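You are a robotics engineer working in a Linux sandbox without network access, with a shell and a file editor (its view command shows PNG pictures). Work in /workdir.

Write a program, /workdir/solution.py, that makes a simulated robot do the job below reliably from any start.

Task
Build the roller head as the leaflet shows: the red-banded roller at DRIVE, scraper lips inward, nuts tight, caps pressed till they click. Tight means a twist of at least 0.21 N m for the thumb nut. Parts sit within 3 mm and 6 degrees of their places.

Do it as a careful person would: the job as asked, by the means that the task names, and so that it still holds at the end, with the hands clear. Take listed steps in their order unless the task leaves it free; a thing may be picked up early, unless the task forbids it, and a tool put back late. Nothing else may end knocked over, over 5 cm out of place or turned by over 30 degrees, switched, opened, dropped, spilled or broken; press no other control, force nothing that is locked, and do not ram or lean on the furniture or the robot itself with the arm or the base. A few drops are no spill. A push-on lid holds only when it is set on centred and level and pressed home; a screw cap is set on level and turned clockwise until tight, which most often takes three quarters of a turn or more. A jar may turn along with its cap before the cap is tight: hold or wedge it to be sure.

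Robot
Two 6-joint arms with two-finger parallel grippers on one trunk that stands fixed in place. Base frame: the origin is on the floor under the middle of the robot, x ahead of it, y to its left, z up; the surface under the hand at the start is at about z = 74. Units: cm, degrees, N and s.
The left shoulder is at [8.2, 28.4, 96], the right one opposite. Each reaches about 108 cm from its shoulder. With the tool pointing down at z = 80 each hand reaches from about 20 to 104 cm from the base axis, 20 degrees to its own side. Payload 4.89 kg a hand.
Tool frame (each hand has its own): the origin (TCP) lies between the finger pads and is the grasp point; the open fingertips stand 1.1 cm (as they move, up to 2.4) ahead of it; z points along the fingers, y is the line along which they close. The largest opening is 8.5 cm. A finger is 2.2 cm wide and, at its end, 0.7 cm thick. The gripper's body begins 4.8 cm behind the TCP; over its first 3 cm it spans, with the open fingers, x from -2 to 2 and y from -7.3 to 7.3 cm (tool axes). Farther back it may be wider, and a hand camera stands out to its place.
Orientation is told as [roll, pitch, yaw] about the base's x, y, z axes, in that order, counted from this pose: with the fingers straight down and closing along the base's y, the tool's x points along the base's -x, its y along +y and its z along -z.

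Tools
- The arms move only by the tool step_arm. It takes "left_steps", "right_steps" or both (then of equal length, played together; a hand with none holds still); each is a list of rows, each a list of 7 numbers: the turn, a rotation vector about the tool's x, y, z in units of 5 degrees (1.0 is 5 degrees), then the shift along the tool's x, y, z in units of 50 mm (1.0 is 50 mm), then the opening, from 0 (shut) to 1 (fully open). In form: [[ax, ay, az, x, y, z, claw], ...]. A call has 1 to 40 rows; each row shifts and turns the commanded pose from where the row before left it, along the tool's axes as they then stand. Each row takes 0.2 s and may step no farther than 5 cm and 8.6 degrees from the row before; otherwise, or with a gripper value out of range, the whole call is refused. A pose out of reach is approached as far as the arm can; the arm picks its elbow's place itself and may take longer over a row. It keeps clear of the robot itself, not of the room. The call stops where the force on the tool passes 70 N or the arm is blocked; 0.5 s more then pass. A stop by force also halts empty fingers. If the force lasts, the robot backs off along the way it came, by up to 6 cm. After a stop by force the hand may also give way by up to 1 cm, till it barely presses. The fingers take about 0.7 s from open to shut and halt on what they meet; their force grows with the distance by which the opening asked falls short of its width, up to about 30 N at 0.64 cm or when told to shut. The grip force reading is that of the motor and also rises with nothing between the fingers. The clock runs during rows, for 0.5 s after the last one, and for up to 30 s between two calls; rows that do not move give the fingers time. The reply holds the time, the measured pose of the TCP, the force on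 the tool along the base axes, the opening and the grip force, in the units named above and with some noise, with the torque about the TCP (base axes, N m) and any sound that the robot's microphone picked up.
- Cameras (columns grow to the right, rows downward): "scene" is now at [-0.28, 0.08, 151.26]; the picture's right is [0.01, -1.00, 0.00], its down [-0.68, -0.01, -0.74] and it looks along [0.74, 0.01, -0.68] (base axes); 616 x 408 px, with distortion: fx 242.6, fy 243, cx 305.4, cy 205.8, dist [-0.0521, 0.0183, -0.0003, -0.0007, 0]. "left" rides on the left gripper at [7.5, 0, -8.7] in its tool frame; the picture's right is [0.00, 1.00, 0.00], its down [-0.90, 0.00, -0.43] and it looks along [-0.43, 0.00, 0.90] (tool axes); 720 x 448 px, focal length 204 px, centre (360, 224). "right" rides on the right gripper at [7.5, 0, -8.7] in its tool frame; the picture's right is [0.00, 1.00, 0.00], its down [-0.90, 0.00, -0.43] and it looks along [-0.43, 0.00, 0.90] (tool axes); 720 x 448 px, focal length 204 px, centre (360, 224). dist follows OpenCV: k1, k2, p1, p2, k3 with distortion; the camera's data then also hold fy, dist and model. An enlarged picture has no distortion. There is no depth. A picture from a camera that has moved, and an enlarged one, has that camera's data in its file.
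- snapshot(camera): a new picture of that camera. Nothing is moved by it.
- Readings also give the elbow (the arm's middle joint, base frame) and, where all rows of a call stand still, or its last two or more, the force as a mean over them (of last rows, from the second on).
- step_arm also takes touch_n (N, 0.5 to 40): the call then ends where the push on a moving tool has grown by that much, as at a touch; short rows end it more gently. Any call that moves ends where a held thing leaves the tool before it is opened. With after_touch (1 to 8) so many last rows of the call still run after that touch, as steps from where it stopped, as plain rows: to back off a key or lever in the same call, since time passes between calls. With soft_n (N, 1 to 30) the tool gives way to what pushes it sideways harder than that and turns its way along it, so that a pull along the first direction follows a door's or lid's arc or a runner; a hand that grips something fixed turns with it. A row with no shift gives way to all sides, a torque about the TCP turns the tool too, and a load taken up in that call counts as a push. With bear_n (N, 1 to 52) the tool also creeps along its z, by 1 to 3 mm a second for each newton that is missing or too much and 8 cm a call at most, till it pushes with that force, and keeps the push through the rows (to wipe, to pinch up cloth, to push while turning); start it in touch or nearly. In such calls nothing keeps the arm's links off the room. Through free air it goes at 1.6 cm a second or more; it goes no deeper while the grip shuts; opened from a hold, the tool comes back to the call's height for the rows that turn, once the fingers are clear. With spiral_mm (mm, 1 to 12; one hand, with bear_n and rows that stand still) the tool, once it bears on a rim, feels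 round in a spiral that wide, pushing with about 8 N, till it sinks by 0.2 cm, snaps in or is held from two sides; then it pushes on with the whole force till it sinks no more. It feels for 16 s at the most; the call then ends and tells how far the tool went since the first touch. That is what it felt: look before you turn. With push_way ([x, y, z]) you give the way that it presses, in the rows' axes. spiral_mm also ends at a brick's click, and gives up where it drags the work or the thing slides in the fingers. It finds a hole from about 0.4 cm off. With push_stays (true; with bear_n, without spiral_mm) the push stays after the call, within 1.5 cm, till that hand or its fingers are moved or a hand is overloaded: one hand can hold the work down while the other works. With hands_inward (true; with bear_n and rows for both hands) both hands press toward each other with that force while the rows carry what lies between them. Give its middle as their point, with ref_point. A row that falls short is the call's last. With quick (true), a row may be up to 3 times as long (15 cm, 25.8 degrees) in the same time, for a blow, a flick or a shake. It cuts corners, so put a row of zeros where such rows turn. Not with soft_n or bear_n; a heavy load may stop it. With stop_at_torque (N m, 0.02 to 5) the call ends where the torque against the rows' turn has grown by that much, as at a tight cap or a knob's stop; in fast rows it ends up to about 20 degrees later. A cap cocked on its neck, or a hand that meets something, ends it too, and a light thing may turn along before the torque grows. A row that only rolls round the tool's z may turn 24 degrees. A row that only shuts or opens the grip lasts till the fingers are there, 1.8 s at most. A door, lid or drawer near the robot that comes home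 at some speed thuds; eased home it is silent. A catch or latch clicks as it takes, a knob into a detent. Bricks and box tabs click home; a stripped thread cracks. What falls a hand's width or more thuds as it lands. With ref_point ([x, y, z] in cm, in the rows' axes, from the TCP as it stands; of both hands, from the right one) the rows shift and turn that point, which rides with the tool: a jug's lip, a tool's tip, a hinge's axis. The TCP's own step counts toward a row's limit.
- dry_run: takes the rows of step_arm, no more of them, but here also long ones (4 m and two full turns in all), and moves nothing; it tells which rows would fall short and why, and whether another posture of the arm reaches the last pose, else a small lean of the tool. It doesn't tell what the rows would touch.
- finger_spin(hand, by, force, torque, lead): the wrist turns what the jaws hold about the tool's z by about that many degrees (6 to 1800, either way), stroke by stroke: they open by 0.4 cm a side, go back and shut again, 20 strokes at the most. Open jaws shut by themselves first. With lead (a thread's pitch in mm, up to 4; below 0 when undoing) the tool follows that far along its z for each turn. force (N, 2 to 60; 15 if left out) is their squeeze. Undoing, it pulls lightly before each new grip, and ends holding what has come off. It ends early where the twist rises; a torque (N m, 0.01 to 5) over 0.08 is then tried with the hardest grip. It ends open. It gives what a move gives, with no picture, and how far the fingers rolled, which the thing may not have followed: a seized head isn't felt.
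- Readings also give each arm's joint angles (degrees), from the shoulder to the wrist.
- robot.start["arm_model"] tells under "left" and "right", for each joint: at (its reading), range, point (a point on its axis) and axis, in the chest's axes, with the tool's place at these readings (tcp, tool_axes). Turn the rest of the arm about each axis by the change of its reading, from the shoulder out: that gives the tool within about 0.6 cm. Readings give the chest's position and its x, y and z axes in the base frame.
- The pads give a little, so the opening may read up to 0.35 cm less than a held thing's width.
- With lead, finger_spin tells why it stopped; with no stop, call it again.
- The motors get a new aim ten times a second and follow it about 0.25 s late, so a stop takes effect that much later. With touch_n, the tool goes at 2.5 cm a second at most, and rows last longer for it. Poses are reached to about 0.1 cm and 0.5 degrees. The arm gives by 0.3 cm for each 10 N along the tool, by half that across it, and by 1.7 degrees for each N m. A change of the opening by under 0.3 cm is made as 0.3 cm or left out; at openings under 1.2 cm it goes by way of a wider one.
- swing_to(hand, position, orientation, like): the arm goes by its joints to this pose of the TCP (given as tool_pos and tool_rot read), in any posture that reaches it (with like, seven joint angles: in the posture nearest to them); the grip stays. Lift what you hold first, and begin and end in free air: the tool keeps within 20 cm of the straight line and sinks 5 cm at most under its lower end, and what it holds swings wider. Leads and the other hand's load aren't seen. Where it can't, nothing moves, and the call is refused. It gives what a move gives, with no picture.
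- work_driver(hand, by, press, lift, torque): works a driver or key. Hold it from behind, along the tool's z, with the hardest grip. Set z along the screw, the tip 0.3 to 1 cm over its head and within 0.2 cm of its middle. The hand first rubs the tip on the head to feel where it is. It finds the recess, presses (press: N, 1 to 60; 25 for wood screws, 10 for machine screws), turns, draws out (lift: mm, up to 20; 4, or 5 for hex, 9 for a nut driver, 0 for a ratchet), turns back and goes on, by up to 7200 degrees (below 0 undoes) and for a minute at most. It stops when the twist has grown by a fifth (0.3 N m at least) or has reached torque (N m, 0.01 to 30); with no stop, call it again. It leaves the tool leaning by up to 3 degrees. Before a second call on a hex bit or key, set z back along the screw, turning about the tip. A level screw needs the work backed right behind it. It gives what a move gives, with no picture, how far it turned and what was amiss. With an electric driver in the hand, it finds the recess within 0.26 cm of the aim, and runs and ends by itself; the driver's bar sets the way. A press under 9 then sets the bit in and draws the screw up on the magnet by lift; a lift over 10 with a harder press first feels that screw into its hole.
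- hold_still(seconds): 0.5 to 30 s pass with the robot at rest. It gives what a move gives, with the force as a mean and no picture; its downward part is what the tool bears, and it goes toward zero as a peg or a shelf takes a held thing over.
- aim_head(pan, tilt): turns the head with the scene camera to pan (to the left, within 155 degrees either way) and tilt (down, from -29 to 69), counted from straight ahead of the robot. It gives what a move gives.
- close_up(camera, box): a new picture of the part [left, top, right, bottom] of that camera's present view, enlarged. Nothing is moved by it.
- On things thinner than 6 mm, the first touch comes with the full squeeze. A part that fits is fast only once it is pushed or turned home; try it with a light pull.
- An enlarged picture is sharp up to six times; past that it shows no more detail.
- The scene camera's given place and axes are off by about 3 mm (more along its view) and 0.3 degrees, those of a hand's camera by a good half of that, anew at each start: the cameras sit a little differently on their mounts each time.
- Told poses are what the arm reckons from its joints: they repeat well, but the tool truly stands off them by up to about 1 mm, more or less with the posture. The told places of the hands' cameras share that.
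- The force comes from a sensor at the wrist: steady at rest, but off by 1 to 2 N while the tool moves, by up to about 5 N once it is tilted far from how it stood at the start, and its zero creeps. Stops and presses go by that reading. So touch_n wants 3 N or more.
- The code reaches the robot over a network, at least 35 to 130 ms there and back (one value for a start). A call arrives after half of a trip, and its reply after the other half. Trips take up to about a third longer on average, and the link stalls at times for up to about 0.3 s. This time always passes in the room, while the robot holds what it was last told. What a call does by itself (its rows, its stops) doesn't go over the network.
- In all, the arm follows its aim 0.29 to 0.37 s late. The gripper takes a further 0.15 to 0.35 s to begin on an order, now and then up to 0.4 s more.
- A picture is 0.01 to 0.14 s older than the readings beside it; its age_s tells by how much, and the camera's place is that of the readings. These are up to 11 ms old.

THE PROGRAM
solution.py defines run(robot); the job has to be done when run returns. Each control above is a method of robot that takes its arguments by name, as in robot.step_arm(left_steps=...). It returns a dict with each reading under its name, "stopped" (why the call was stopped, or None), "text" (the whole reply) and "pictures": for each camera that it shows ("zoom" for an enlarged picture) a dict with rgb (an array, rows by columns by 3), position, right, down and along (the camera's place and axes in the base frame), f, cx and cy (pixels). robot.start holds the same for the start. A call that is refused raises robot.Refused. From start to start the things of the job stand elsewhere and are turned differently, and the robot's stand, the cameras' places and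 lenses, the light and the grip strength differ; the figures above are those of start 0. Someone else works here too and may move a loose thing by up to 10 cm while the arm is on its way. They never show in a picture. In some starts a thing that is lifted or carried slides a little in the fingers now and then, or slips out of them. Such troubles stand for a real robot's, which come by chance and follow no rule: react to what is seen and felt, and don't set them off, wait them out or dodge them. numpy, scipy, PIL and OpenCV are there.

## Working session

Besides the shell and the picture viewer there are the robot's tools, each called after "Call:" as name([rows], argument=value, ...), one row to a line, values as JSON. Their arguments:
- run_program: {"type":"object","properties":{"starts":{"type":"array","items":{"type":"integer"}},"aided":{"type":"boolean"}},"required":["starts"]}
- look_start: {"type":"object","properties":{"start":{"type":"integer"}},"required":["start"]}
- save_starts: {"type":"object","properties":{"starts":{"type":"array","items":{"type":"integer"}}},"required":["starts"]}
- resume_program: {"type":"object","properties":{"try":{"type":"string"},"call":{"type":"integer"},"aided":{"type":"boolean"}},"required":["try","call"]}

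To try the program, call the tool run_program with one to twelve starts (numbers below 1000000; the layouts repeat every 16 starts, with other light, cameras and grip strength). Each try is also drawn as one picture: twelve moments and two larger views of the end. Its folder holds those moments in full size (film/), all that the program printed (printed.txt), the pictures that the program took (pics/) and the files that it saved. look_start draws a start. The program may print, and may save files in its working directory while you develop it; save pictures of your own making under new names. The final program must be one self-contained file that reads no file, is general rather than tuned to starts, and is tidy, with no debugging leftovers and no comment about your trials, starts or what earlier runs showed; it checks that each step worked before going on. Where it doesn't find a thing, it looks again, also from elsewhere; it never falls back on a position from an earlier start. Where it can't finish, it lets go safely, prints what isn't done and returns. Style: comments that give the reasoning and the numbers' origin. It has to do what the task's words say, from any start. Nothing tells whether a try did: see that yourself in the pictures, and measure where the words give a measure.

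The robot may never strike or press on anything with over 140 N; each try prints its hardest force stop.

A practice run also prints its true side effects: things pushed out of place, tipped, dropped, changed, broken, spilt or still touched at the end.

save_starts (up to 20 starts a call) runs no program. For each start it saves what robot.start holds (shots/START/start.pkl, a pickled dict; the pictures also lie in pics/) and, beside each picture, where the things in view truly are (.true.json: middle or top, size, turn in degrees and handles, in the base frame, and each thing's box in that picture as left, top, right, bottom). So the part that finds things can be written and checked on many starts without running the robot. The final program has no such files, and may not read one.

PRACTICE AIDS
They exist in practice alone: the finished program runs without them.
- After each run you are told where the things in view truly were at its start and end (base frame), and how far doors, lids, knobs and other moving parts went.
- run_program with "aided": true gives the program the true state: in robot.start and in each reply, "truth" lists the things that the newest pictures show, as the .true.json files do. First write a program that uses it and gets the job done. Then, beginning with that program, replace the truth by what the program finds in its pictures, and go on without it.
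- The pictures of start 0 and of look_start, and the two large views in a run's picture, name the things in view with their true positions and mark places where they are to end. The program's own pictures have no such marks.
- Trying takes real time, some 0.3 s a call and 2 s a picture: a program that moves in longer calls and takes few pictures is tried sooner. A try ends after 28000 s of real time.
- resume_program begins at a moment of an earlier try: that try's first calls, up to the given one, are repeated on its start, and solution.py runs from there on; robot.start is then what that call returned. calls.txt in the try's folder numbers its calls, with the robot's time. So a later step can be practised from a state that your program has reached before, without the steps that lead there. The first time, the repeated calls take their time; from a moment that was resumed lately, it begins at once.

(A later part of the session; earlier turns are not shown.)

```bash
cd /workdir && cat src/f_body.py src/g_bench.py src/h_arm.py src/i_head.py
```

```text
# ---------------------------------------------------------------------------
# The robot's own body.  The finger linkage was measured in pictures of the gripper.
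# ---------------------------------------------------------------------------

FULL_OPENING = 8.5
PAD = 1.1  # half the width of a finger
LENS = shift(7.5, 0, -8.7) @ turn(Y, -25.5) @ turn(Z, 90)  # the hand camera in the tool's axes
SIDEWAYS = turn(X + Y + Z, 120)  # for outlines drawn in the tool's y and z


def fingertip(opening):
    """How far the tips stand ahead of the TCP: the fingers swing on 5.75 cm links."""
    return np.sqrt(5.75 ** 2 - (opening / 2 - 0.57) ** 2) - 3.3


def finger_links(opening):
    """One finger's links as (end, end, half width, half thickness), the ends in y and z."""
    y, tip, shut = opening / 2, fingertip(opening), 1 - opening / FULL_OPENING
    inner, outer = (y + 0.75, tip - 4.45), (y + 2.55, tip - 5.1)
    knuckle = (6.2 - 0.7 * shut, 2.4 * shut - 8.7)
    return [(inner, (1.3, -7.75), 1.95, 0.65), (inner, outer, 1.35, 0.75),
            (outer, knuckle, 1.35, 0.8), (knuckle, (3.1, -8.4), 1.35, 0.9)]


@functools.lru_cache(maxsize=None)
def hand_balls(opening):
    """Balls (x, y, z, radius) that fill the hand.  The pads are bare points, to be exact."""
    finger = [(x, opening / 2 + side * (0.75 + 0.19 * back), fingertip(opening) - back, 0)
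              for back in (0, 0.6, 1.3, 2.1, 2.9, 3.7) for side in (0, 1)
              for x in np.linspace(-PAD, PAD, 4 if back < 1 else 3)]
    for a, b, half, radius in finger_links(opening):
        finger += [(x, *point, radius) for point in np.linspace(a, b, 4)
                   for x in (radius - half, half - radius)]
    body = [(x, y, -7.9, 1.7) for x in (-2, 0, 2) for y in (-2, 0, 2)]
    body += [(0, 0, z, 4.6) for z in (-11.5, -14.5, -18)]
    body += [(-4.6, y, z, 2.0) for y in (-1.2, 1.2) for z in (-9.4, -12)]
    body += [(8.7, 0, -10.1, 2.5), (5.8, 0, -11, 2.2)]  # the camera and its bracket
    return np.concatenate([finger, np.array(finger) * [1, -1, 1, 1], body])


@functools.lru_cache(maxsize=None)
def finger_shape(opening):
    """Both fingers as they block the hand camera's sight, drawn 2 mm larger, in SIDEWAYS axes."""
    y, tip = opening / 2, fingertip(opening)
    pieces = [([(y - 0.12, tip + 0.2), (y - 0.12, tip - 4.4), (y + 1.8, tip - 4.4),
                (y + 0.95, tip + 0.2)], PAD), (rectangle(4, 6, 2, -9.2), 3.0)]
    for a, b, half, radius in finger_links(opening):
        along = unit(np.subtract(b, a)) * (radius + 0.1)
        across = along @ [[0, 1], [-1, 0]]
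        pieces.append(([a - along - across, b + along - across, b + along + across,
                        a - along + across], half))
    shape = Shape()
    for corners, half in pieces:
        for outline in (np.array(corners), np.array(corners)[::-1] * [-1, 1]):
            shape.solids.append(Prism(outline, -half - 0.2, half + 0.2))
    return shape


def points_as_balls(points):
    return np.c_[points, np.zeros(len(points))]


def carried(poses, balls):
    """Balls at each of several poses: an array of poses by balls by 4."""
    out = np.empty((len(poses), balls.shape[-2], 4), np.float32)
    out[..., :3] = balls[..., :3] @ poses[:, :3, :3].transpose(0, 2, 1) + poses[:, None, :3, 3]
    out[..., 3] = balls[..., 3]
    return out


def arm_balls(linkage, joints):
    """Balls along the forearm and round the three wrist housings, for an array of postures."""
    mix = np.array([[0.45, 0.55, 0, 0], [0.3, 0.7, 0, 0], [0.15, 0.85, 0, 0], [0, 1, 0, 0],
                    [0, 0.5, 0.5, 0], [0, 0, 1, 0], [0, 0, 0.5, 0.5], [0, 0, 0, 1]])
    centres = mix @ linkage.frames(joints)[1]
    radii = np.broadcast_to([5.5, 5.5, 5.5, 7.2, 5.5, 7.2, 5.5, 7.2], centres.shape[:-1])
    return np.concatenate([centres, radii[..., None]], -1).astype(np.float32)


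# ---------------------------------------------------------------------------
# What stands where
# ---------------------------------------------------------------------------

TABLE = 74.0  # the task's figure; the hand cameras refine it
AMPLE = 4.0  # gaps wider than this are not told apart


class Trouble(Exception):
    """A step did not work; it may be tried again."""


class Thing:
    def __init__(self, kind, pose, inspected=False):
        self.kind, self.pose = kind, pose
        self.inspected = inspected  # seen from near by a hand camera since it last moved
        self.built = self.held = False

    @property
    def loose(self):
        return self.kind in PARTS and not self.built and not self.held

    @property
    def margin(self):
        """The berth that it is given: its place may be off, and what is tall topples at a touch."""
        if self.built or self.kind is FRAME:
            return 0.0
        tall = self.loose and np.ptp(self.hull()[:, 2]) > 8
        return (0.1 if self.inspected or self.kind in FIXTURES else 0.5) + 0.6 * tall

    @property
    def middle(self):
        return apply(self.pose, self.kind.middle)

    @property
    def tilt(self):
        return angle_between(self.pose[:3, 2], Z)

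    def hull(self):
        return apply(self.pose, self.kind.hull)

    def gaps(self, balls):
        """For each row of balls, the least distance to this thing."""
        hull = self.hull()
        near = np.ones(balls.shape[:-1], bool)
        for axis, (low, high) in enumerate(zip(hull.min(0), hull.max(0))):
            near &= abs(balls[..., axis] - (low + high) / 2) - balls[..., 3] < (high - low) / 2 + AMPLE
        gaps = np.full(near.shape, AMPLE, np.float32)
        if near.any():
            close = balls[near]
            gaps[near] = self.kind.shape.distance(apply(inverse(self.pose), close[:, :3])) - close[:, 3]
        return np.minimum(gaps.min(-1), AMPLE)


class Bench:
    """The table with the frame, the parts, and the fixtures that must only be kept clear of."""

    def __init__(self):
        self.height = TABLE
        self.outline = None  # the table top's corners
        self.things = []

    def all(self, *kinds):
        return [thing for thing in self.things if thing.kind in kinds]

    @property
    def frame(self):
        return self.all(FRAME)[0]

    def inside(self, point):
        """How far a point lies inside the table's edge."""
        return cv2.pointPolygonTest(self.outline, (float(point[0]), float(point[1])), True)

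    def floor(self, kind, point):
        """The height on which a thing of this kind would rest at a point."""
        for mat in self.all(*MATS) if kind not in FIXTURES else ():
            if abs(apply(inverse(mat.pose), point)[:2]).max() < 12.8:
                return self.height + MAT_TOP + (kind is PLATE and mat.kind is PLATE_MAT)  # on its rails
        return self.height

    def gaps(self, balls, without=()):
        """Gaps between rows of balls and the table, then each thing near them."""
        gaps = [np.minimum((balls[..., 2] - balls[..., 3]).min(-1) - self.height, AMPLE)]
        flat = balls.reshape(-1, 4)
        low, high = (flat[:, :3] - flat[:, 3:]).min(0), (flat[:, :3] + flat[:, 3:]).max(0)
        for thing in self.things:
            hull = thing.hull()
            if thing not in without and (hull.min(0) < high + AMPLE).all() and (hull.max(0) > low - AMPLE).all():
                gaps.append(thing.gaps(balls) - thing.margin)
        return np.array(gaps)

    def move_frame(self, pose):
        """Takes a better pose for the frame; all that is built goes along."""
        change = pose @ inverse(self.frame.pose)
        for thing in self.things:
            if thing.built or thing.kind is FRAME:
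                thing.pose = change @ thing.pose


# ---------------------------------------------------------------------------
# Moving an arm
# ---------------------------------------------------------------------------

def tool_pose(reply, hand):
    pose = shift(reply[f"{hand}_tool_pos"])
    pose[:3, :3] = Rotation.from_euler("xyz", reply[f"{hand}_tool_rot"], degrees=True).as_matrix()
    return pose @ DOWN


class Link:
    """The robot, and the newest readings that it gave."""

    def __init__(self, robot):
        self.robot, self.reply = robot, dict(robot.start)

    def call(self, control, **arguments):
        reply = getattr(self.robot, control)(**arguments)
        if "t" in reply:  # pictures come without readings
            self.reply = reply
        return reply


class Arm:
    """One arm with its gripper and camera.

    Rows count from the commanded pose, so that is kept in aim.  load is the thing in the
    fingers and grasp its pose in the tool's axes.
    """

    def __init__(self, link, hand, bench):
        self.link, self.hand, self.bench = link, hand, bench
        self.linkage = Linkage(hand, link.robot.start)
        self.aim, self.claw = self.pose, FULL_OPENING
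        self.load, self.grasp = None, None
        self.lens = LENS
        # Beside the robot and short of the table, where the head camera sees past the arm.
        self.rest = placed(DOWN, [42, 56 * self.linkage.side, bench.height + 30])

    @property
    def pose(self):
        return tool_pose(self.link.reply, self.hand)

    @property
    def opening(self):
        return self.link.reply[f"{self.hand}_opening"]

    @property
    def force(self):
        """In the base's axes; the mean, if the last call ended on still rows."""
        return np.array(self.link.reply.get(f"{self.hand}_mean force") or self.link.reply[f"{self.hand}_contact_force"])

    @property
    def torque(self):
        return np.array(self.link.reply[f"{self.hand}_ft_torque"])

    def follow(self, poses, **options):
        """Goes through these poses, one a row; False if the robot stopped short."""
        for first in range(0, len(poses), 40):
            rows = []
            for pose in poses[first:first + 40]:
                step = inverse(self.aim) @ pose
                rows.append([*turn_vector(step) / 5, *step[:3, 3] / 5, self.claw / FULL_OPENING])
                self.aim = pose
            reply = self.link.call("step_arm", **{f"{self.hand}_steps": np.array(rows).tolist()},
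                                   **options)
            if reply["stopped"] or "bear_n" in options or "soft_n" in options:
                self.aim = self.pose
            if self.load:
                self.load.pose = self.pose @ self.grasp
            if reply["stopped"]:
                return False
        return True

    def line(self, goal, step=4.5, swing=8.0, **options):
        return self.follow(between(self.aim, goal, step, swing), **options)

    def home_in(self, goal, within=0.015):
        """Takes out what the joints' friction left of the way to a pose."""
        for _ in range(4):
            self.aim = self.pose
            distance, angle = gap(self.aim, goal)
            LOG("      home_in", difference(self.aim, goal) * [10, 10, 10, 1, 1, 1])
            if distance < within and angle < 8 * within:
                break
            self.follow(between(self.aim, goal) + [goal])

    def wait(self, rows=2):
        self.follow([self.aim] * rows)

    def open_to(self, opening, wait=True):
        """Without wait, the fingers go there during the next move."""
        self.claw = float(np.clip(opening, 0, FULL_OPENING))
        if wait:
            self.wait(1)

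    def reaches(self, poses):
        return self.linkage.usable(self.linkage.joints(poses))

    def gaps(self, poses, openings=None, without=()):
        """The bench's gaps to this arm and its load at each pose, with an opening for each."""
        poses = np.asarray(poses)
        openings = np.broadcast_to(round(self.opening, 1) if openings is None else openings, len(poses))
        balls = [carried(poses, np.array([hand_balls(opening) for opening in openings])),
                 arm_balls(self.linkage, np.nan_to_num(self.linkage.joints(poses)))]
        if self.load and self.load not in without:
            balls.append(carried(poses @ self.grasp, points_as_balls(self.load.kind.skin)))
        return self.bench.gaps(np.concatenate(balls, 1), [*without, self.load])

    def room(self, poses):
        """The least gap at each pose, with the fingers and the load as they are."""
        return self.gaps(poses).min(0)

    def raised(self, pose, rise):
        """That pose higher up, drawn toward the shoulder as far as the reach demands."""
        inward = unit((self.linkage.base - pose[:3, 3]) * [1, 1, 0])
        poses = np.array([shift(rise * Z + draw * inward) @ pose for draw in np.arange(0, 16, 0.5)])
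        usable = self.reaches(poses)
        return poses[usable.argmax()] if usable.any() else None

    def sweep(self, a, b):
        """Poses from a to b as the joints turn evenly, which never leaves their range."""
        ends = self.linkage.joints([a, b])
        count = 1
        while True:
            poses = list(self.linkage.frames(np.linspace(*ends, count + 1))[0][1:-1]) + [b]
            worst = max(max(distance / 4.5, angle / 8) for distance, angle in map(gap, [a] + poses, poses))
            if worst <= 1:
                return poses
            count = max(count + 1, int(count * worst))

    def route(self, goal):
        """The lowest way up, across and down that keeps 3 cm off everything between its ends."""
        if not self.reaches(goal):
            raise Trouble("a pose is out of reach")
        start, best = self.aim, (-np.inf, None)
        ends = self.room([start, goal]) - 0.3
        rises = (0, 3, 6, 10, 15, 21)
        for up, down in sorted(itertools.product(rises, rises), key=sum):
            a = self.raised(start, up) if up else start
            b = self.raised(goal, down)
            if a is None or b is None or np.isnan(self.linkage.joints(a)).any():
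                continue
            # The arm lags behind its aim; a still row at each corner keeps it from cutting it.
            legs = [between(start, a) + [a] if up else [], self.sweep(a, b),
                    [b] + between(b, goal) if down else []]
            poses = [pose for leg in legs for pose in leg]
            dense = np.array([pose for pair in zip([start] + poses, poses) for pose in between(*pair, 1.5)])
            away = np.linalg.norm(dense[:, None, :3, 3] - np.array([start, goal])[:, :3, 3], axis=-1)
            spare = (self.room(dense) - np.minimum((ends + 0.2 * away).min(1), 3.0)).min()
            if spare >= 0:
                return poses
            best = max(best, (spare, poses), key=lambda pair: pair[0])
        if best[0] < -0.4:
            raise Trouble("no free way for the arm")
        return best[1]

    def travel(self, goal):
        """Goes to a pose round everything known, and comes to rest there."""
        if not self.follow(self.route(goal) + [goal] * 2):
            raise Trouble("the arm was stopped on its way")

    @property
    def parked(self):
        return gap(self.aim, self.rest)[0] < 1

    def park(self):
        if not self.parked:
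            self.travel(self.rest)

    def look(self, points, margin=1.0):
        """A close-up from the hand camera of these points and margin cm round them."""
        base = self.link.robot.start["pictures"][self.hand]
        whole = View(base["rgb"], self.pose @ self.lens, base["f"], (base["cx"], base["cy"]))
        pixels = np.clip(whole.project(points), 0, whole.size)
        span = np.ptp(pixels, axis=0) + 2 * margin * whole.scale(np.mean(points, 0))
        half = whole.size / 2 * np.clip((span / whole.size).max(), 1 / 6, 1)
        middle = np.clip((pixels.min(0) + pixels.max(0)) / 2, half, whole.size - half)
        box = np.r_[middle - half, middle + half].tolist()
        picture = self.link.call("close_up", camera=self.hand, box=box)["pictures"]["zoom"]
        blockers = [(finger_shape(round(self.opening, 1)), self.pose @ SIDEWAYS)]
        if self.load:
            self.load.pose = self.pose @ self.grasp
        return View(picture["rgb"], self.pose @ self.lens, picture["f"],
                    (picture["cx"] - 0.5, picture["cy"] - 0.5), blockers)


class Head:
    """The head camera.  It sees the whole table, but places things only to about 1 cm."""

    FOCAL = 1400.0  # about six times the widest lens, the most that is still sharp

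    def __init__(self, link):
        self.link, self.error = link, np.eye(4)
        link.call("aim_head", pan=0.0, tilt=42.0)
        self.picture = link.call("snapshot", camera="scene")["pictures"]["scene"]
        self.told = np.eye(4)
        self.told[:3] = np.array([self.picture[key] for key in ("right", "down", "along", "position")]).T

    def look(self, points):
        """One sharp picture of these points, put together from close-ups."""
        whole, size = self.picture, np.array(self.picture["rgb"].shape[1::-1])
        pose = self.error @ self.told
        pixels = View(whole["rgb"], pose, self.FOCAL, (0, 0)).project(points)
        low, span = np.floor(pixels.min(0)), np.ptp(pixels, axis=0).astype(int)
        counts = np.ceil(span / (0.9 * size)).astype(int)
        matrix = np.array([[whole["f"], 0, whole["cx"]], [0, whole.get("fy", whole["f"]), whole["cy"]],
                           [0, 0, 1]])
        canvas, cover = np.zeros((*span[::-1], 3), np.float32), np.zeros(span[::-1], np.float32)
        gains = []
        for cell in itertools.product(*map(range, counts)):
            middle = low + span * (np.array(cell) + 0.5) / counts
            rays = np.c_[(middle + [[-0.5], [0.5]] * size) / self.FOCAL, [1, 1]]
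            box = cv2.projectPoints(rays, np.zeros(3), np.zeros(3), matrix, whole.get("dist"))[0][:, 0]
            box += np.maximum(-box[0], 0) - np.maximum(box[1] - size, 0)
            tile = self.link.call("close_up", camera="scene", box=box.ravel().tolist())["pictures"]["zoom"]
            zoom = self.FOCAL / tile["f"]
            warp = np.c_[zoom * np.eye(2), -low - zoom * (np.array([tile["cx"], tile["cy"]]) - 0.5)]
            rgb = cv2.warpAffine(tile["rgb"].astype(np.float32), warp, span, borderMode=cv2.BORDER_REPLICATE)
            weight = cv2.warpAffine(np.outer(*map(np.hanning, tile["rgb"].shape[:2])).astype(np.float32), warp, span)
            # Each close-up has its own exposure: match it to what it overlaps.
            both = (weight > 1e-4) & (cover > 1e-4) & (rgb[..., 1] > 50) & (rgb[..., 1] < 210)
            gains.append(np.median(canvas[both][:, 1] / cover[both] / rgb[both][:, 1]) if both.any() else 1)
            canvas += rgb * (gains[-1] * weight)[..., None]
            cover += weight
        return View(canvas / np.maximum(cover, 1e-12)[..., None] / np.mean(gains), pose, self.FOCAL, -low)
```

```bash
cd /workdir && cat src/j_find.py src/k_eyes.py
```

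```text
# ---------------------------------------------------------------------------
# Finding things: colour proposes places, and the edges of the models decide
# ---------------------------------------------------------------------------

def ramp(value, none, full):
    return np.clip((value - none) / (full - none), 0, 1)


def tints(rgb):
    """For each colour of the kit, how well every pixel shows it (0 to 1).

    The light's colour cancels when all is taken relative to the wooden top.  The bounds
    enclose the values measured on each kind of part.
    """
    red, green, blue = cv2.split(np.log(cv2.GaussianBlur(rgb.astype(np.float32), (0, 0), 1) + 6))
    u, v, light = red - green, blue - green, green
    wood = (abs(u - 0.22) < 0.12) & (abs(v + 0.32) < 0.16) & (light > 4)
    usual = [np.median(value[wood]) for value in (u, v, light)] if wood.mean() > 0.02 else (0.21, -0.31, 5)
    u, v, light = u - np.float32(usual[0]), v - np.float32(usual[1]), light - np.float32(usual[2])
    grey = ramp(np.hypot(u + 0.2, v - 0.31), 0.2, 0.12)
    return {"wood": lambda: ramp(np.hypot(u, v), 0.16, 0.1),
            "purple": lambda: ramp(np.hypot(u + 0.09, v - 0.62), 0.2, 0.12),
            "white": lambda: grey * ramp(light, -0.7, -0.35),
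            "grey": lambda: grey * ramp(light, 0.55, 0.2),
            "black": lambda: grey * ramp(light, 0.2, -0.2),
            "bronze": lambda: ramp(v, -0.1, -0.22) * ramp(u, -0.45, -0.3),
            "cream": lambda: ramp(u + 0.4 * v, -0.02, -0.07) * ramp(np.hypot(u, v), 0.36, 0.28)
            * ramp(v, 0.28, 0.2),
            "blue": lambda: ramp(u, -0.25, -0.4) * ramp(v, 0.45, 0.6),
            "green": lambda: ramp(u, -0.4, -0.55) * ramp(v, 0.3, 0.15),
            "red": lambda: ramp(u, 0.3, 0.5) * ramp(v, -0.1, 0.05)}


def paint(mask, view, thing, value):
    """Fills a thing's silhouette."""
    for solid in thing.kind.shape.solids + thing.kind.shape.bulk:
        corners = np.concatenate([np.c_[solid.outline(), np.full(len(solid.outline()), z)]
                                  for z in (solid.low, solid.high)])
        pixels = np.clip(view.project(apply(thing.pose, corners)), -9000, 9000)
        cv2.fillConvexPoly(mask, cv2.convexHull(np.round(pixels).astype(np.int32)), value)


class Sighting(Thing):
    """A thing as one picture shows it.  score and colour are 0 to 1; worth ranks rivals."""

    def __init__(self, kind, guess, view, slack, belief):
        fit = Fit(kind.shape, guess, [view], slack, belief)
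        if kind.twins and fit.score > 0.25:
            poses = [fit.pose] + [fit.pose @ twin for twin in kind.twins]
            # A twin that would have to stand on its head in the table is no rival.
            floor = apply(fit.pose, kind.hull)[:, 2].min() - 1
            best = max((pose for pose in poses if apply(pose, kind.hull)[:, 2].min() > floor),
                       key=lambda pose: view.agreement(kind.shape, pose))
            if best is not fit.pose:
                fit = Fit(kind.shape, best, [view], 2 / view.scale(best[:3, 3]), belief)
        super().__init__(kind, fit.pose)
        self.score, self.share, self.information = fit.score, fit.share, fit.information
        self.worth, self.colour = view.agreement(kind.shape, fit.pose), 1.0

    def __repr__(self):  # DEV
        return f"{self.kind.name} {self.middle} tilt {self.tilt:.0f} yaw {bearing(self.pose[:3, 0]):.0f} score {self.score:.2f} share {self.share:.2f} colour {self.colour:.2f} worth {self.worth:.1f}"  # DEV


class Finder:
    """Looks for things in one picture."""

    def __init__(self, view, bench):
        self.view, self.bench, self.own = view, bench, list(view.blockers)
        self.tint = functools.lru_cache(None)(lambda colour, table=tints(view.rgb): table[colour]())
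        green = cv2.GaussianBlur(view.rgb[..., 1].astype(np.float32), (0, 0), 1)
        self.relief = cv2.morphologyEx(green, cv2.MORPH_GRADIENT, np.ones((5, 5))) / (green + 20)

    def piece(self, point, radius, without=(), scale=np.inf):
        """A piece of the picture that knows what may stand in the way of that point."""
        piece, sight = self.view.around(point, radius, scale), unit(point - self.view.eye)
        piece.blockers = self.own + [
            (thing.kind.shape, thing.pose) for thing in self.bench.things
            if thing not in without and thing.kind not in FIXTURES
            and np.linalg.norm(np.cross(thing.middle - point, sight)) < radius + thing.kind.radius]
        return piece

    def table_outline(self):
        """The corners of the large smooth stretches of wood."""
        smooth = np.uint8((self.tint("wood") > 0.5) & (self.relief < 0.16))
        _, labels, stats, _ = cv2.connectedComponentsWithStats(
            cv2.morphologyEx(smooth, cv2.MORPH_OPEN, np.ones((9, 9), np.uint8)))
        areas = stats[1:, cv2.CC_STAT_AREA]
        large = np.isin(labels, 1 + np.flatnonzero(areas > 0.1 * areas.sum()))
        hull = cv2.convexHull(cv2.findNonZero(np.uint8(large)))
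        return self.view.at_height(hull[:, 0], self.bench.height)[:, :2].astype(np.float32)

    def spots(self, kind):
        """Pixels at the middle of patches of a kind's colour that nothing known accounts for."""
        view, bench = self.view, self.bench
        free = np.zeros(view.rgb.shape[:2], np.uint8)
        top = np.concatenate([np.c_[bench.outline, np.full(len(bench.outline), bench.height + rise)]
                              for rise in (0, 1.5)])
        top = top[(top - view.eye) @ view.pose[:3, 2] > 0]
        cv2.fillConvexPoly(free, cv2.convexHull(np.clip(view.project(top), -9000, 9000).astype(np.int32)), 1)
        for thing in bench.things:
            if thing.kind not in MATS:
                paint(free, view, thing, 0)
        patch = self.tint(kind.colour) * free
        if kind is GEAR:  # hardly paler than the wood, but toothed
            patch *= ramp(self.relief, 0.08, 0.2)
        size = kind.blob * view.scale(view.at_height(view.size / 2, bench.height))
        step = max(1, int(size / 8))
        patch = cv2.resize(patch, None, fx=1 / step, fy=1 / step, interpolation=cv2.INTER_AREA)
        inner, outer = (cv2.GaussianBlur(patch, (0, 0), width * size / step, borderType=cv2.BORDER_CONSTANT)
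                        for width in (0.3, 0.5 * kind.radius / kind.blob + 0.5))
        patch = inner - outer
        for _ in range(kind.count + 7):
            _, height, _, peak = cv2.minMaxLoc(patch)
            if height < 0.06:
                return
            yield (np.array(peak) + 0.5) * step
            cv2.circle(patch, peak, int((0.75 * size + 0.25 * size * kind.radius / kind.blob) / step), 0, -1)

    def rested(self, kind, rest, pixel):
        """The pose in which a thing, resting so, has its middle on a pixel."""
        pose = rest @ shift(-kind.middle)
        rise = -apply(pose, kind.hull)[:, 2].min()
        floor = self.bench.floor(kind, self.view.at_height(pixel, self.bench.height + MAT_TOP + rise))
        return shift(self.view.at_height(pixel, floor + rise)) @ pose

    def match(self, kind, poses, window, without=()):
        """Slides each pose over the picture by up to window cm; the best place for each, best first."""
        point = np.mean([apply(pose, kind.middle) for pose in poses], 0)
        piece = self.piece(point, kind.radius + window, without, 30 / kind.radius)
        reach = int(window * piece.scale(point)) + 1
        gx, gy = piece.slopes(0)
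        xx, xy, yy = (gx * gx).sum(-1), (gx * gy).sum(-1), (gy * gy).sum(-1)
        layers = []
        for angle in np.radians(np.arange(0, 180, 15)):
            across = xx * np.cos(angle) ** 2 + xy * np.sin(2 * angle) + yy * np.sin(angle) ** 2
            power = np.maximum(across - 4 * (xx + yy - across), 0).astype(np.float32)
            layers.append(cv2.blur(cv2.dilate(power / (power + 3), np.ones((2, 2))), (2, 2), anchor=(0, 0)))
        grid = np.stack(np.meshgrid(*map(np.arange, piece.size)), -1)
        layers.append(sample(self.tint(kind.colour), self.view.project(piece.eye + piece.rays(grid)))[..., 0])
        windows = np.lib.stride_tricks.sliding_window_view(
            np.pad(layers, ((0, 0), (reach, reach), (reach, reach))), (2 * reach + 1,) * 2, (1, 2))
        found = []
        for pose in poses:
            _, pixels, normals, share = piece.outline(kind.shape, pose, 150)
            if share < 0.3 or len(pixels) < 15:
                continue
            bins = np.round(np.degrees(np.arctan2(normals[:, 1], normals[:, 0])) / 15).astype(int) % 12
            edges = windows[(bins, *np.round(pixels).astype(int).T[::-1])].mean(0)
            core = np.clip(np.round(piece.project(apply(pose, kind.core))), 0, piece.size - 1).astype(int)
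            scores = edges * (0.4 + windows[(-1, *core.T[::-1])].mean(0))
            middle, best = apply(pose, kind.middle), cv2.minMaxLoc(scores)
            moved = piece.at_height(piece.project(middle) + best[3] - reach, middle[2])
            found.append((best[1], shift(moved - middle) @ pose))
        return [pose for _, pose in sorted(found, key=lambda pair: -pair[0])]

    def sight(self, kind, pose, without=(), near=False):
        """Fits a thing.  It is taken to rest flat on its floor unless the picture says otherwise."""
        # The mats' edges are rounded, and show as lines only in a coarse picture.
        piece = self.piece(apply(pose, kind.middle), kind.radius + 1, without, 5 if kind in MATS else np.inf)
        slack = 0.06 * kind.radius + 0.05
        resting, leaning = stiffness([1.5, 1.5, 0.06], [0.3, 0.3, 8]), stiffness([1.5, 1.5, 0.5 if near else 0.1], 8)
        seen = Sighting(kind, pose, piece, slack, leaning if kind in PARTS else resting)
        if kind in PARTS and seen.score > 0.25:
            axis = seen.pose[:3, 2]
            flat = turn_onto(axis, axis * [0, 0, 1] if abs(axis[2]) > 0.7 else axis * [1, 1, 0]) @ seen.pose
            flat = self.rested(kind, placed(flat, 0), self.view.project(seen.middle))
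            rival = Sighting(kind, flat, piece, slack / 2, resting)
            seen = rival if rival.worth > seen.worth - 0.1 * abs(seen.worth) else seen
        core = apply(seen.pose, kind.core)
        core = core[piece.shows(core)] if piece.shows(core).sum() > 5 else core
        seen.colour = sample(self.tint(kind.colour), self.view.project(core)).mean()
        return seen

    def best_at(self, kind, pixel, window, without=(), near=False, first=()):
        """The best account of a kind of thing about a pixel, in any resting pose."""
        poses = self.match(kind, [*first, *(self.rested(kind, rest, pixel) for rest in kind.rests)],
                           window, without)
        chosen = []
        # A shape looks a little different where it has slid to, so the best are slid again.
        for pose in poses and self.match(kind, poses[:10], window / 2, without):
            if len(chosen) < 3 and all(angle_between(pose[:3, 2], other[:3, 2]) > 40
                                       or kind.radius > 4 and gap(pose, other)[1] > 25 for other in chosen):
                chosen.append(pose)
        return max((self.sight(kind, pose, without, near) for pose in chosen),
                   key=lambda seen: seen.worth, default=None)

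    def search(self, kind, near=False):
        """Adds the missing things of a kind to the bench."""
        missing = kind.count - len(self.bench.all(kind))
        found = []
        for spot in self.spots(kind) if missing > 0 else ():
            seen = self.best_at(kind, spot, 0.6 * kind.blob + 0.2 * kind.radius, near=near)
            LOG("   ", seen)
            if seen and self.credible(seen):
                found.append(seen)
        for seen in sorted(found, key=lambda seen: -seen.worth):
            if len(self.bench.all(kind)) < kind.count and self.credible(seen):
                self.bench.things.append(Thing(kind, seen.pose, near))

    def search_mats(self):
        """The two mats differ only in their holders, so they are told apart as a pair."""
        table = [[self.best_at(kind, spot, 12) for kind in MATS]
                 for spot in itertools.islice(self.spots(MATS[0]), 2)]
        LOG("   ", *[seen for row in table for seen in row])
        pairs = [[seen for seen in (row[column] for row, column in zip(table, order)) if seen and seen.colour > 0.3]
                 for order in ((0, 1), (1, 0))]
        for seen in max(pairs, key=lambda pair: (len(pair), sum(seen.worth for seen in pair))):
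            self.bench.things.append(Thing(seen.kind, seen.pose))

    def credible(self, seen, without=()):
        core = points_as_balls(apply(seen.pose, seen.kind.core))
        others = [thing for thing in self.bench.things if thing not in without and thing.kind not in FIXTURES]
        clash = any((thing.gaps(core[:, None]) < 0.3).mean() > 0.35 for thing in others)
        # The leaflet shows pictures of the parts, and nothing of the kit lies behind it.
        printed = any(leaflet.kind.shape.hides(apply(inverse(leaflet.pose), seen.middle[None]),
                                               apply(inverse(leaflet.pose), self.view.eye))[0]
                      for leaflet in self.bench.all(LEAFLET))
        return (seen.score > 0.42 and seen.colour > 0.3 and seen.share > 0.3 and not clash
                and not printed and self.bench.inside(seen.middle) > -1)

    def sees(self, thing):
        piece = self.piece(thing.middle, thing.kind.radius + 1, [thing])
        return piece.outline(thing.kind.shape, thing.pose, 100)[3] > 0.6 and piece.scale(thing.middle) > 9

    def review(self, thing, near):
        """Corrects a thing's pose, or strikes it off if it is not where it should show."""
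        kind, alone = thing.kind, [thing]
        seen = self.sight(kind, thing.pose, alone, near)
        if not (thing.inspected and self.credible(seen, alone)):
            other = self.best_at(kind, self.view.project(thing.middle), 1.5, alone, near, [thing.pose])
            seen = other if other and other.worth > seen.worth else seen
        LOG("    review", seen, "moved", seen.middle - thing.middle)
        if not self.credible(seen, alone):
            self.bench.things.remove(thing)
        elif near or not thing.inspected or np.linalg.norm(seen.middle - thing.middle) > 1.5:
            thing.pose, thing.inspected = seen.pose, near

    def update(self, near):
        """Brings the loose parts on the bench into line with this picture."""
        for kind in PARTS:
            for thing in self.bench.all(kind):
                if thing.loose and self.sees(thing):
                    self.review(thing, near)
        for kind in PARTS:
            self.search(kind, near)



class Eyes:
    """Decides where to look, and keeps the bench true to what the cameras show."""

    # Corners of all that can lie within the arms' reach, low at the front and tall at the back.
    SPAN = [(x, y, z) for x, z in ((54, TABLE), (114, TABLE + 19)) for y in (-68, 68)]

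    def __init__(self, link, bench, arms):
        self.bench, self.arms = bench, arms
        self.make_way()
        self.head = Head(link)

    def make_way(self, arm=None):
        """Only one arm is ever over the table, so the two cannot meet."""
        for other in self.arms:
            if other is not arm:
                other.park()

    def survey(self):
        """Looks over the whole table from the head."""
        self.make_way()
        bench, finder = self.bench, Finder(self.head.look(self.SPAN), self.bench)
        if bench.outline is None:
            bench.outline = finder.table_outline()
            finder.search_mats()
        for kind in (LEAFLET, FRAME):
            finder.search(kind)
        finder.update(near=False)

    def calibrate(self):
        """Finds how each hand camera sits on its mount, from four sides of the frame."""
        bench, frame = self.bench, self.bench.frame
        from_head, views = frame.pose, []
        for arm in self.arms:
            self.make_way(arm)
            out = unit((frame.middle - arm.linkage.base) * [1, 1, 0])
            rows, misses = [], []
            for roll, tilt in ((-150, 0), (-50, 15), (50, 0), (150, 15)):
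                facing = turn(Z, bearing(out)) @ turn(Y, -tilt) @ turn(Z, roll) @ DOWN
                arm.travel(arm.raised(placed(facing, frame.pose[:3, 3] - 8 * out), 24))
                views.append(arm.look(frame.hull()))
                if not rows:
                    reference = frame.pose
                fit = Fit(FRAME.shape, frame.pose, views[-1:], 0.3 if frame.inspected else 1.0, stiffness(1, 2))
                LOG("calibrate", arm.hand, roll, fit.score, fit.share, difference(fit.pose, frame.pose))
                if fit.score < 0.4:
                    raise Trouble("the frame is not where the head saw it")
                frame.pose, frame.inspected = fit.pose, True
                # A camera that truly sits off by some change shows the frame off by its opposite.
                axes, lever = views[-1].pose[:3, :3], np.radians(fit.pose[:3, 3] - views[-1].eye)
                effect = np.block([[axes, np.cross(axes.T, lever).T], [0 * axes, axes]])
                rows.append(np.c_[-effect, np.eye(6)])
                misses.append(difference(fit.pose, reference))
            # The mounts are good to 0.15 cm (more along the view) and 0.2 degrees, and the frame stands on the table.
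            belief = np.diag(1 / np.r_[0.15, 0.15, 0.35, [0.2] * 3, 3, 3, 0.08, 0.05, 0.05, 3] ** 2)
            level = placed(turn(Z, bearing(reference[:3, 0])), [*reference[:2, 3], bench.height])
            pull, noise = belief @ np.r_[np.zeros(6), difference(level, reference)], stiffness(0.015, 0.05)
            change = np.linalg.solve(belief + sum(row.T @ noise @ row for row in rows),
                                     pull + sum(row.T @ noise @ miss for row, miss in zip(rows, misses)))
            LOG("lens", change, "residual", np.abs([miss - row @ change for row, miss in zip(rows, misses)]).max(0))
            arm.lens, frame.pose = arm.lens @ nudged(np.eye(4), change[:6]), nudged(reference, change[6:])
        # What the head got wrong about the frame, it got wrong about everything.
        error = shift((frame.pose - from_head)[:3, 3] * [1, 1, 0])
        self.head.error = error @ self.head.error
        for thing in bench.things:
            if not thing.inspected:
                thing.pose = error @ thing.pose
        self.read_labels(views)

    def read_labels(self, views):
        """Turns the frame's x toward DRIVE, the one word on its base that is printed in red."""
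        frame, redness = self.bench.frame, {}
        patch = np.array([(x, y, 0) for x in np.arange(-1.6, 1.6, 0.05) for y in np.arange(-0.7, 0.7, 0.05)])
        for end, side in itertools.product((1, -1), repeat=2):
            points = apply(frame.pose, patch + [end * AXLE, side * 3.3, BASE_TOP])
            tones = [np.log(sample(view.rgb, view.project(points)) + 6.0) @ [1, -1, 0]
                     for view in views if view.shows(points).all()]
            redness[end, side] = np.median([np.quantile(tone, 0.95) - np.median(tone) for tone in tones] or 0)
        LOG("labels", redness)
        if max(redness, key=redness.get)[0] < 0:
            frame.pose = frame.pose @ turn(Z, 180)

    def viewpoints(self, points, without=()):
        """(arm, pose) pairs from which a hand camera sees these points, the handiest first."""
        middle, found = points.mean(0), []
        distance = 11 + points[:, 2].max() - middle[2]
        blockers = [thing for thing in self.bench.things if thing not in without and thing.kind not in FIXTURES
                    and np.linalg.norm(thing.middle - middle) < 18]
        angles = np.array(list(itertools.product((0, 15, 30, 45), (0, 90, -90, 155, -155), (0, 5))))
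        for arm in self.arms:
            out = shift(middle) @ turn(Z, bearing(middle - arm.linkage.base))
            poses = np.array([out @ turn(Y, -tilt) @ turn(Z, roll) @ DOWN @ shift(0, 0, -distance - more)
                              for tilt, roll, more in angles])
            costs = abs(angles) @ [1 / 25, 1 / 150, 1 / 5] + 1.5 * arm.parked
            usable = arm.reaches(poses)
            for pose, cost, room in zip(poses[usable], costs[usable], arm.room(poses[usable]) if usable.any() else ()):
                eye, hidden = (pose @ arm.lens)[:3, 3], np.zeros(len(points), bool)
                for thing in blockers:
                    back = inverse(thing.pose)
                    hidden |= thing.kind.shape.hides(apply(back, points), apply(back, eye))
                if room > 1.5:
                    found.append((cost + 8 * hidden.mean(), arm, pose))
        return [(arm, pose) for _, arm, pose in sorted(found, key=lambda entry: entry[0])]

    def glance(self, arm, point):
        """Checks and looks for loose parts round a point, from where the hand is."""
        Finder(arm.look(point[None], 11), self.bench).update(near=True)

    def measure(self, thing, views, slack, belief):
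        """Fits one thing in close-ups, leaving out what others hide."""
        others = [(other.kind.shape, other.pose) for other in self.bench.things
                  if other is not thing and other.kind not in FIXTURES
                  and np.linalg.norm(other.middle - thing.middle) < other.kind.radius + thing.kind.radius + 8]
        views = [View(view.rgb, view.pose, view.focal, view.centre, view.blockers + others) for view in views]
        fit = Fit(thing.kind.shape, thing.pose, views, slack, belief)
        LOG(f"    measure {thing.kind.name} score {fit.score:.2f} share {fit.share:.2f} mm/deg", difference(fit.pose, thing.pose) * [10, 10, 10, 1, 1, 1])
        return fit

    def inspect(self, points, without=(), attempt=0):
        """Looks at some points from near; each further attempt does so from another side."""
        chosen = []
        for arm, pose in self.viewpoints(points, without):
            if all(gap(pose, other)[1] > 60 for _, other in chosen):
                chosen.append((arm, pose))
        if chosen:
            arm, pose = chosen[attempt % len(chosen)]
            self.make_way(arm)
            arm.open_to(FULL_OPENING, wait=False)
            arm.travel(pose)
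            self.glance(arm, points.mean(0))

    def hunt(self, kind):
        """Searches with the hand cameras: behind all that is tall, then all over the table."""
        bench, eye = self.bench, (self.head.error @ self.head.told)[:3, 3]
        tops = [thing.middle for thing in bench.things
                if thing.kind not in FIXTURES and np.ptp(thing.hull()[:, 2]) > 4]
        places = [eye + (top - eye) * (eye[2] - bench.height) / (eye[2] - top[2]) for top in tops]
        places += [np.array([x, y, bench.height]) for x in (68, 85, 102) for y in range(-50, 51, 20)]
        for place in places:
            if any(thing.loose for thing in bench.all(kind)):
                return
            if bench.inside(place) > 0:
                self.inspect(place + 3 * circle(8) + 1.5 * Z)
```

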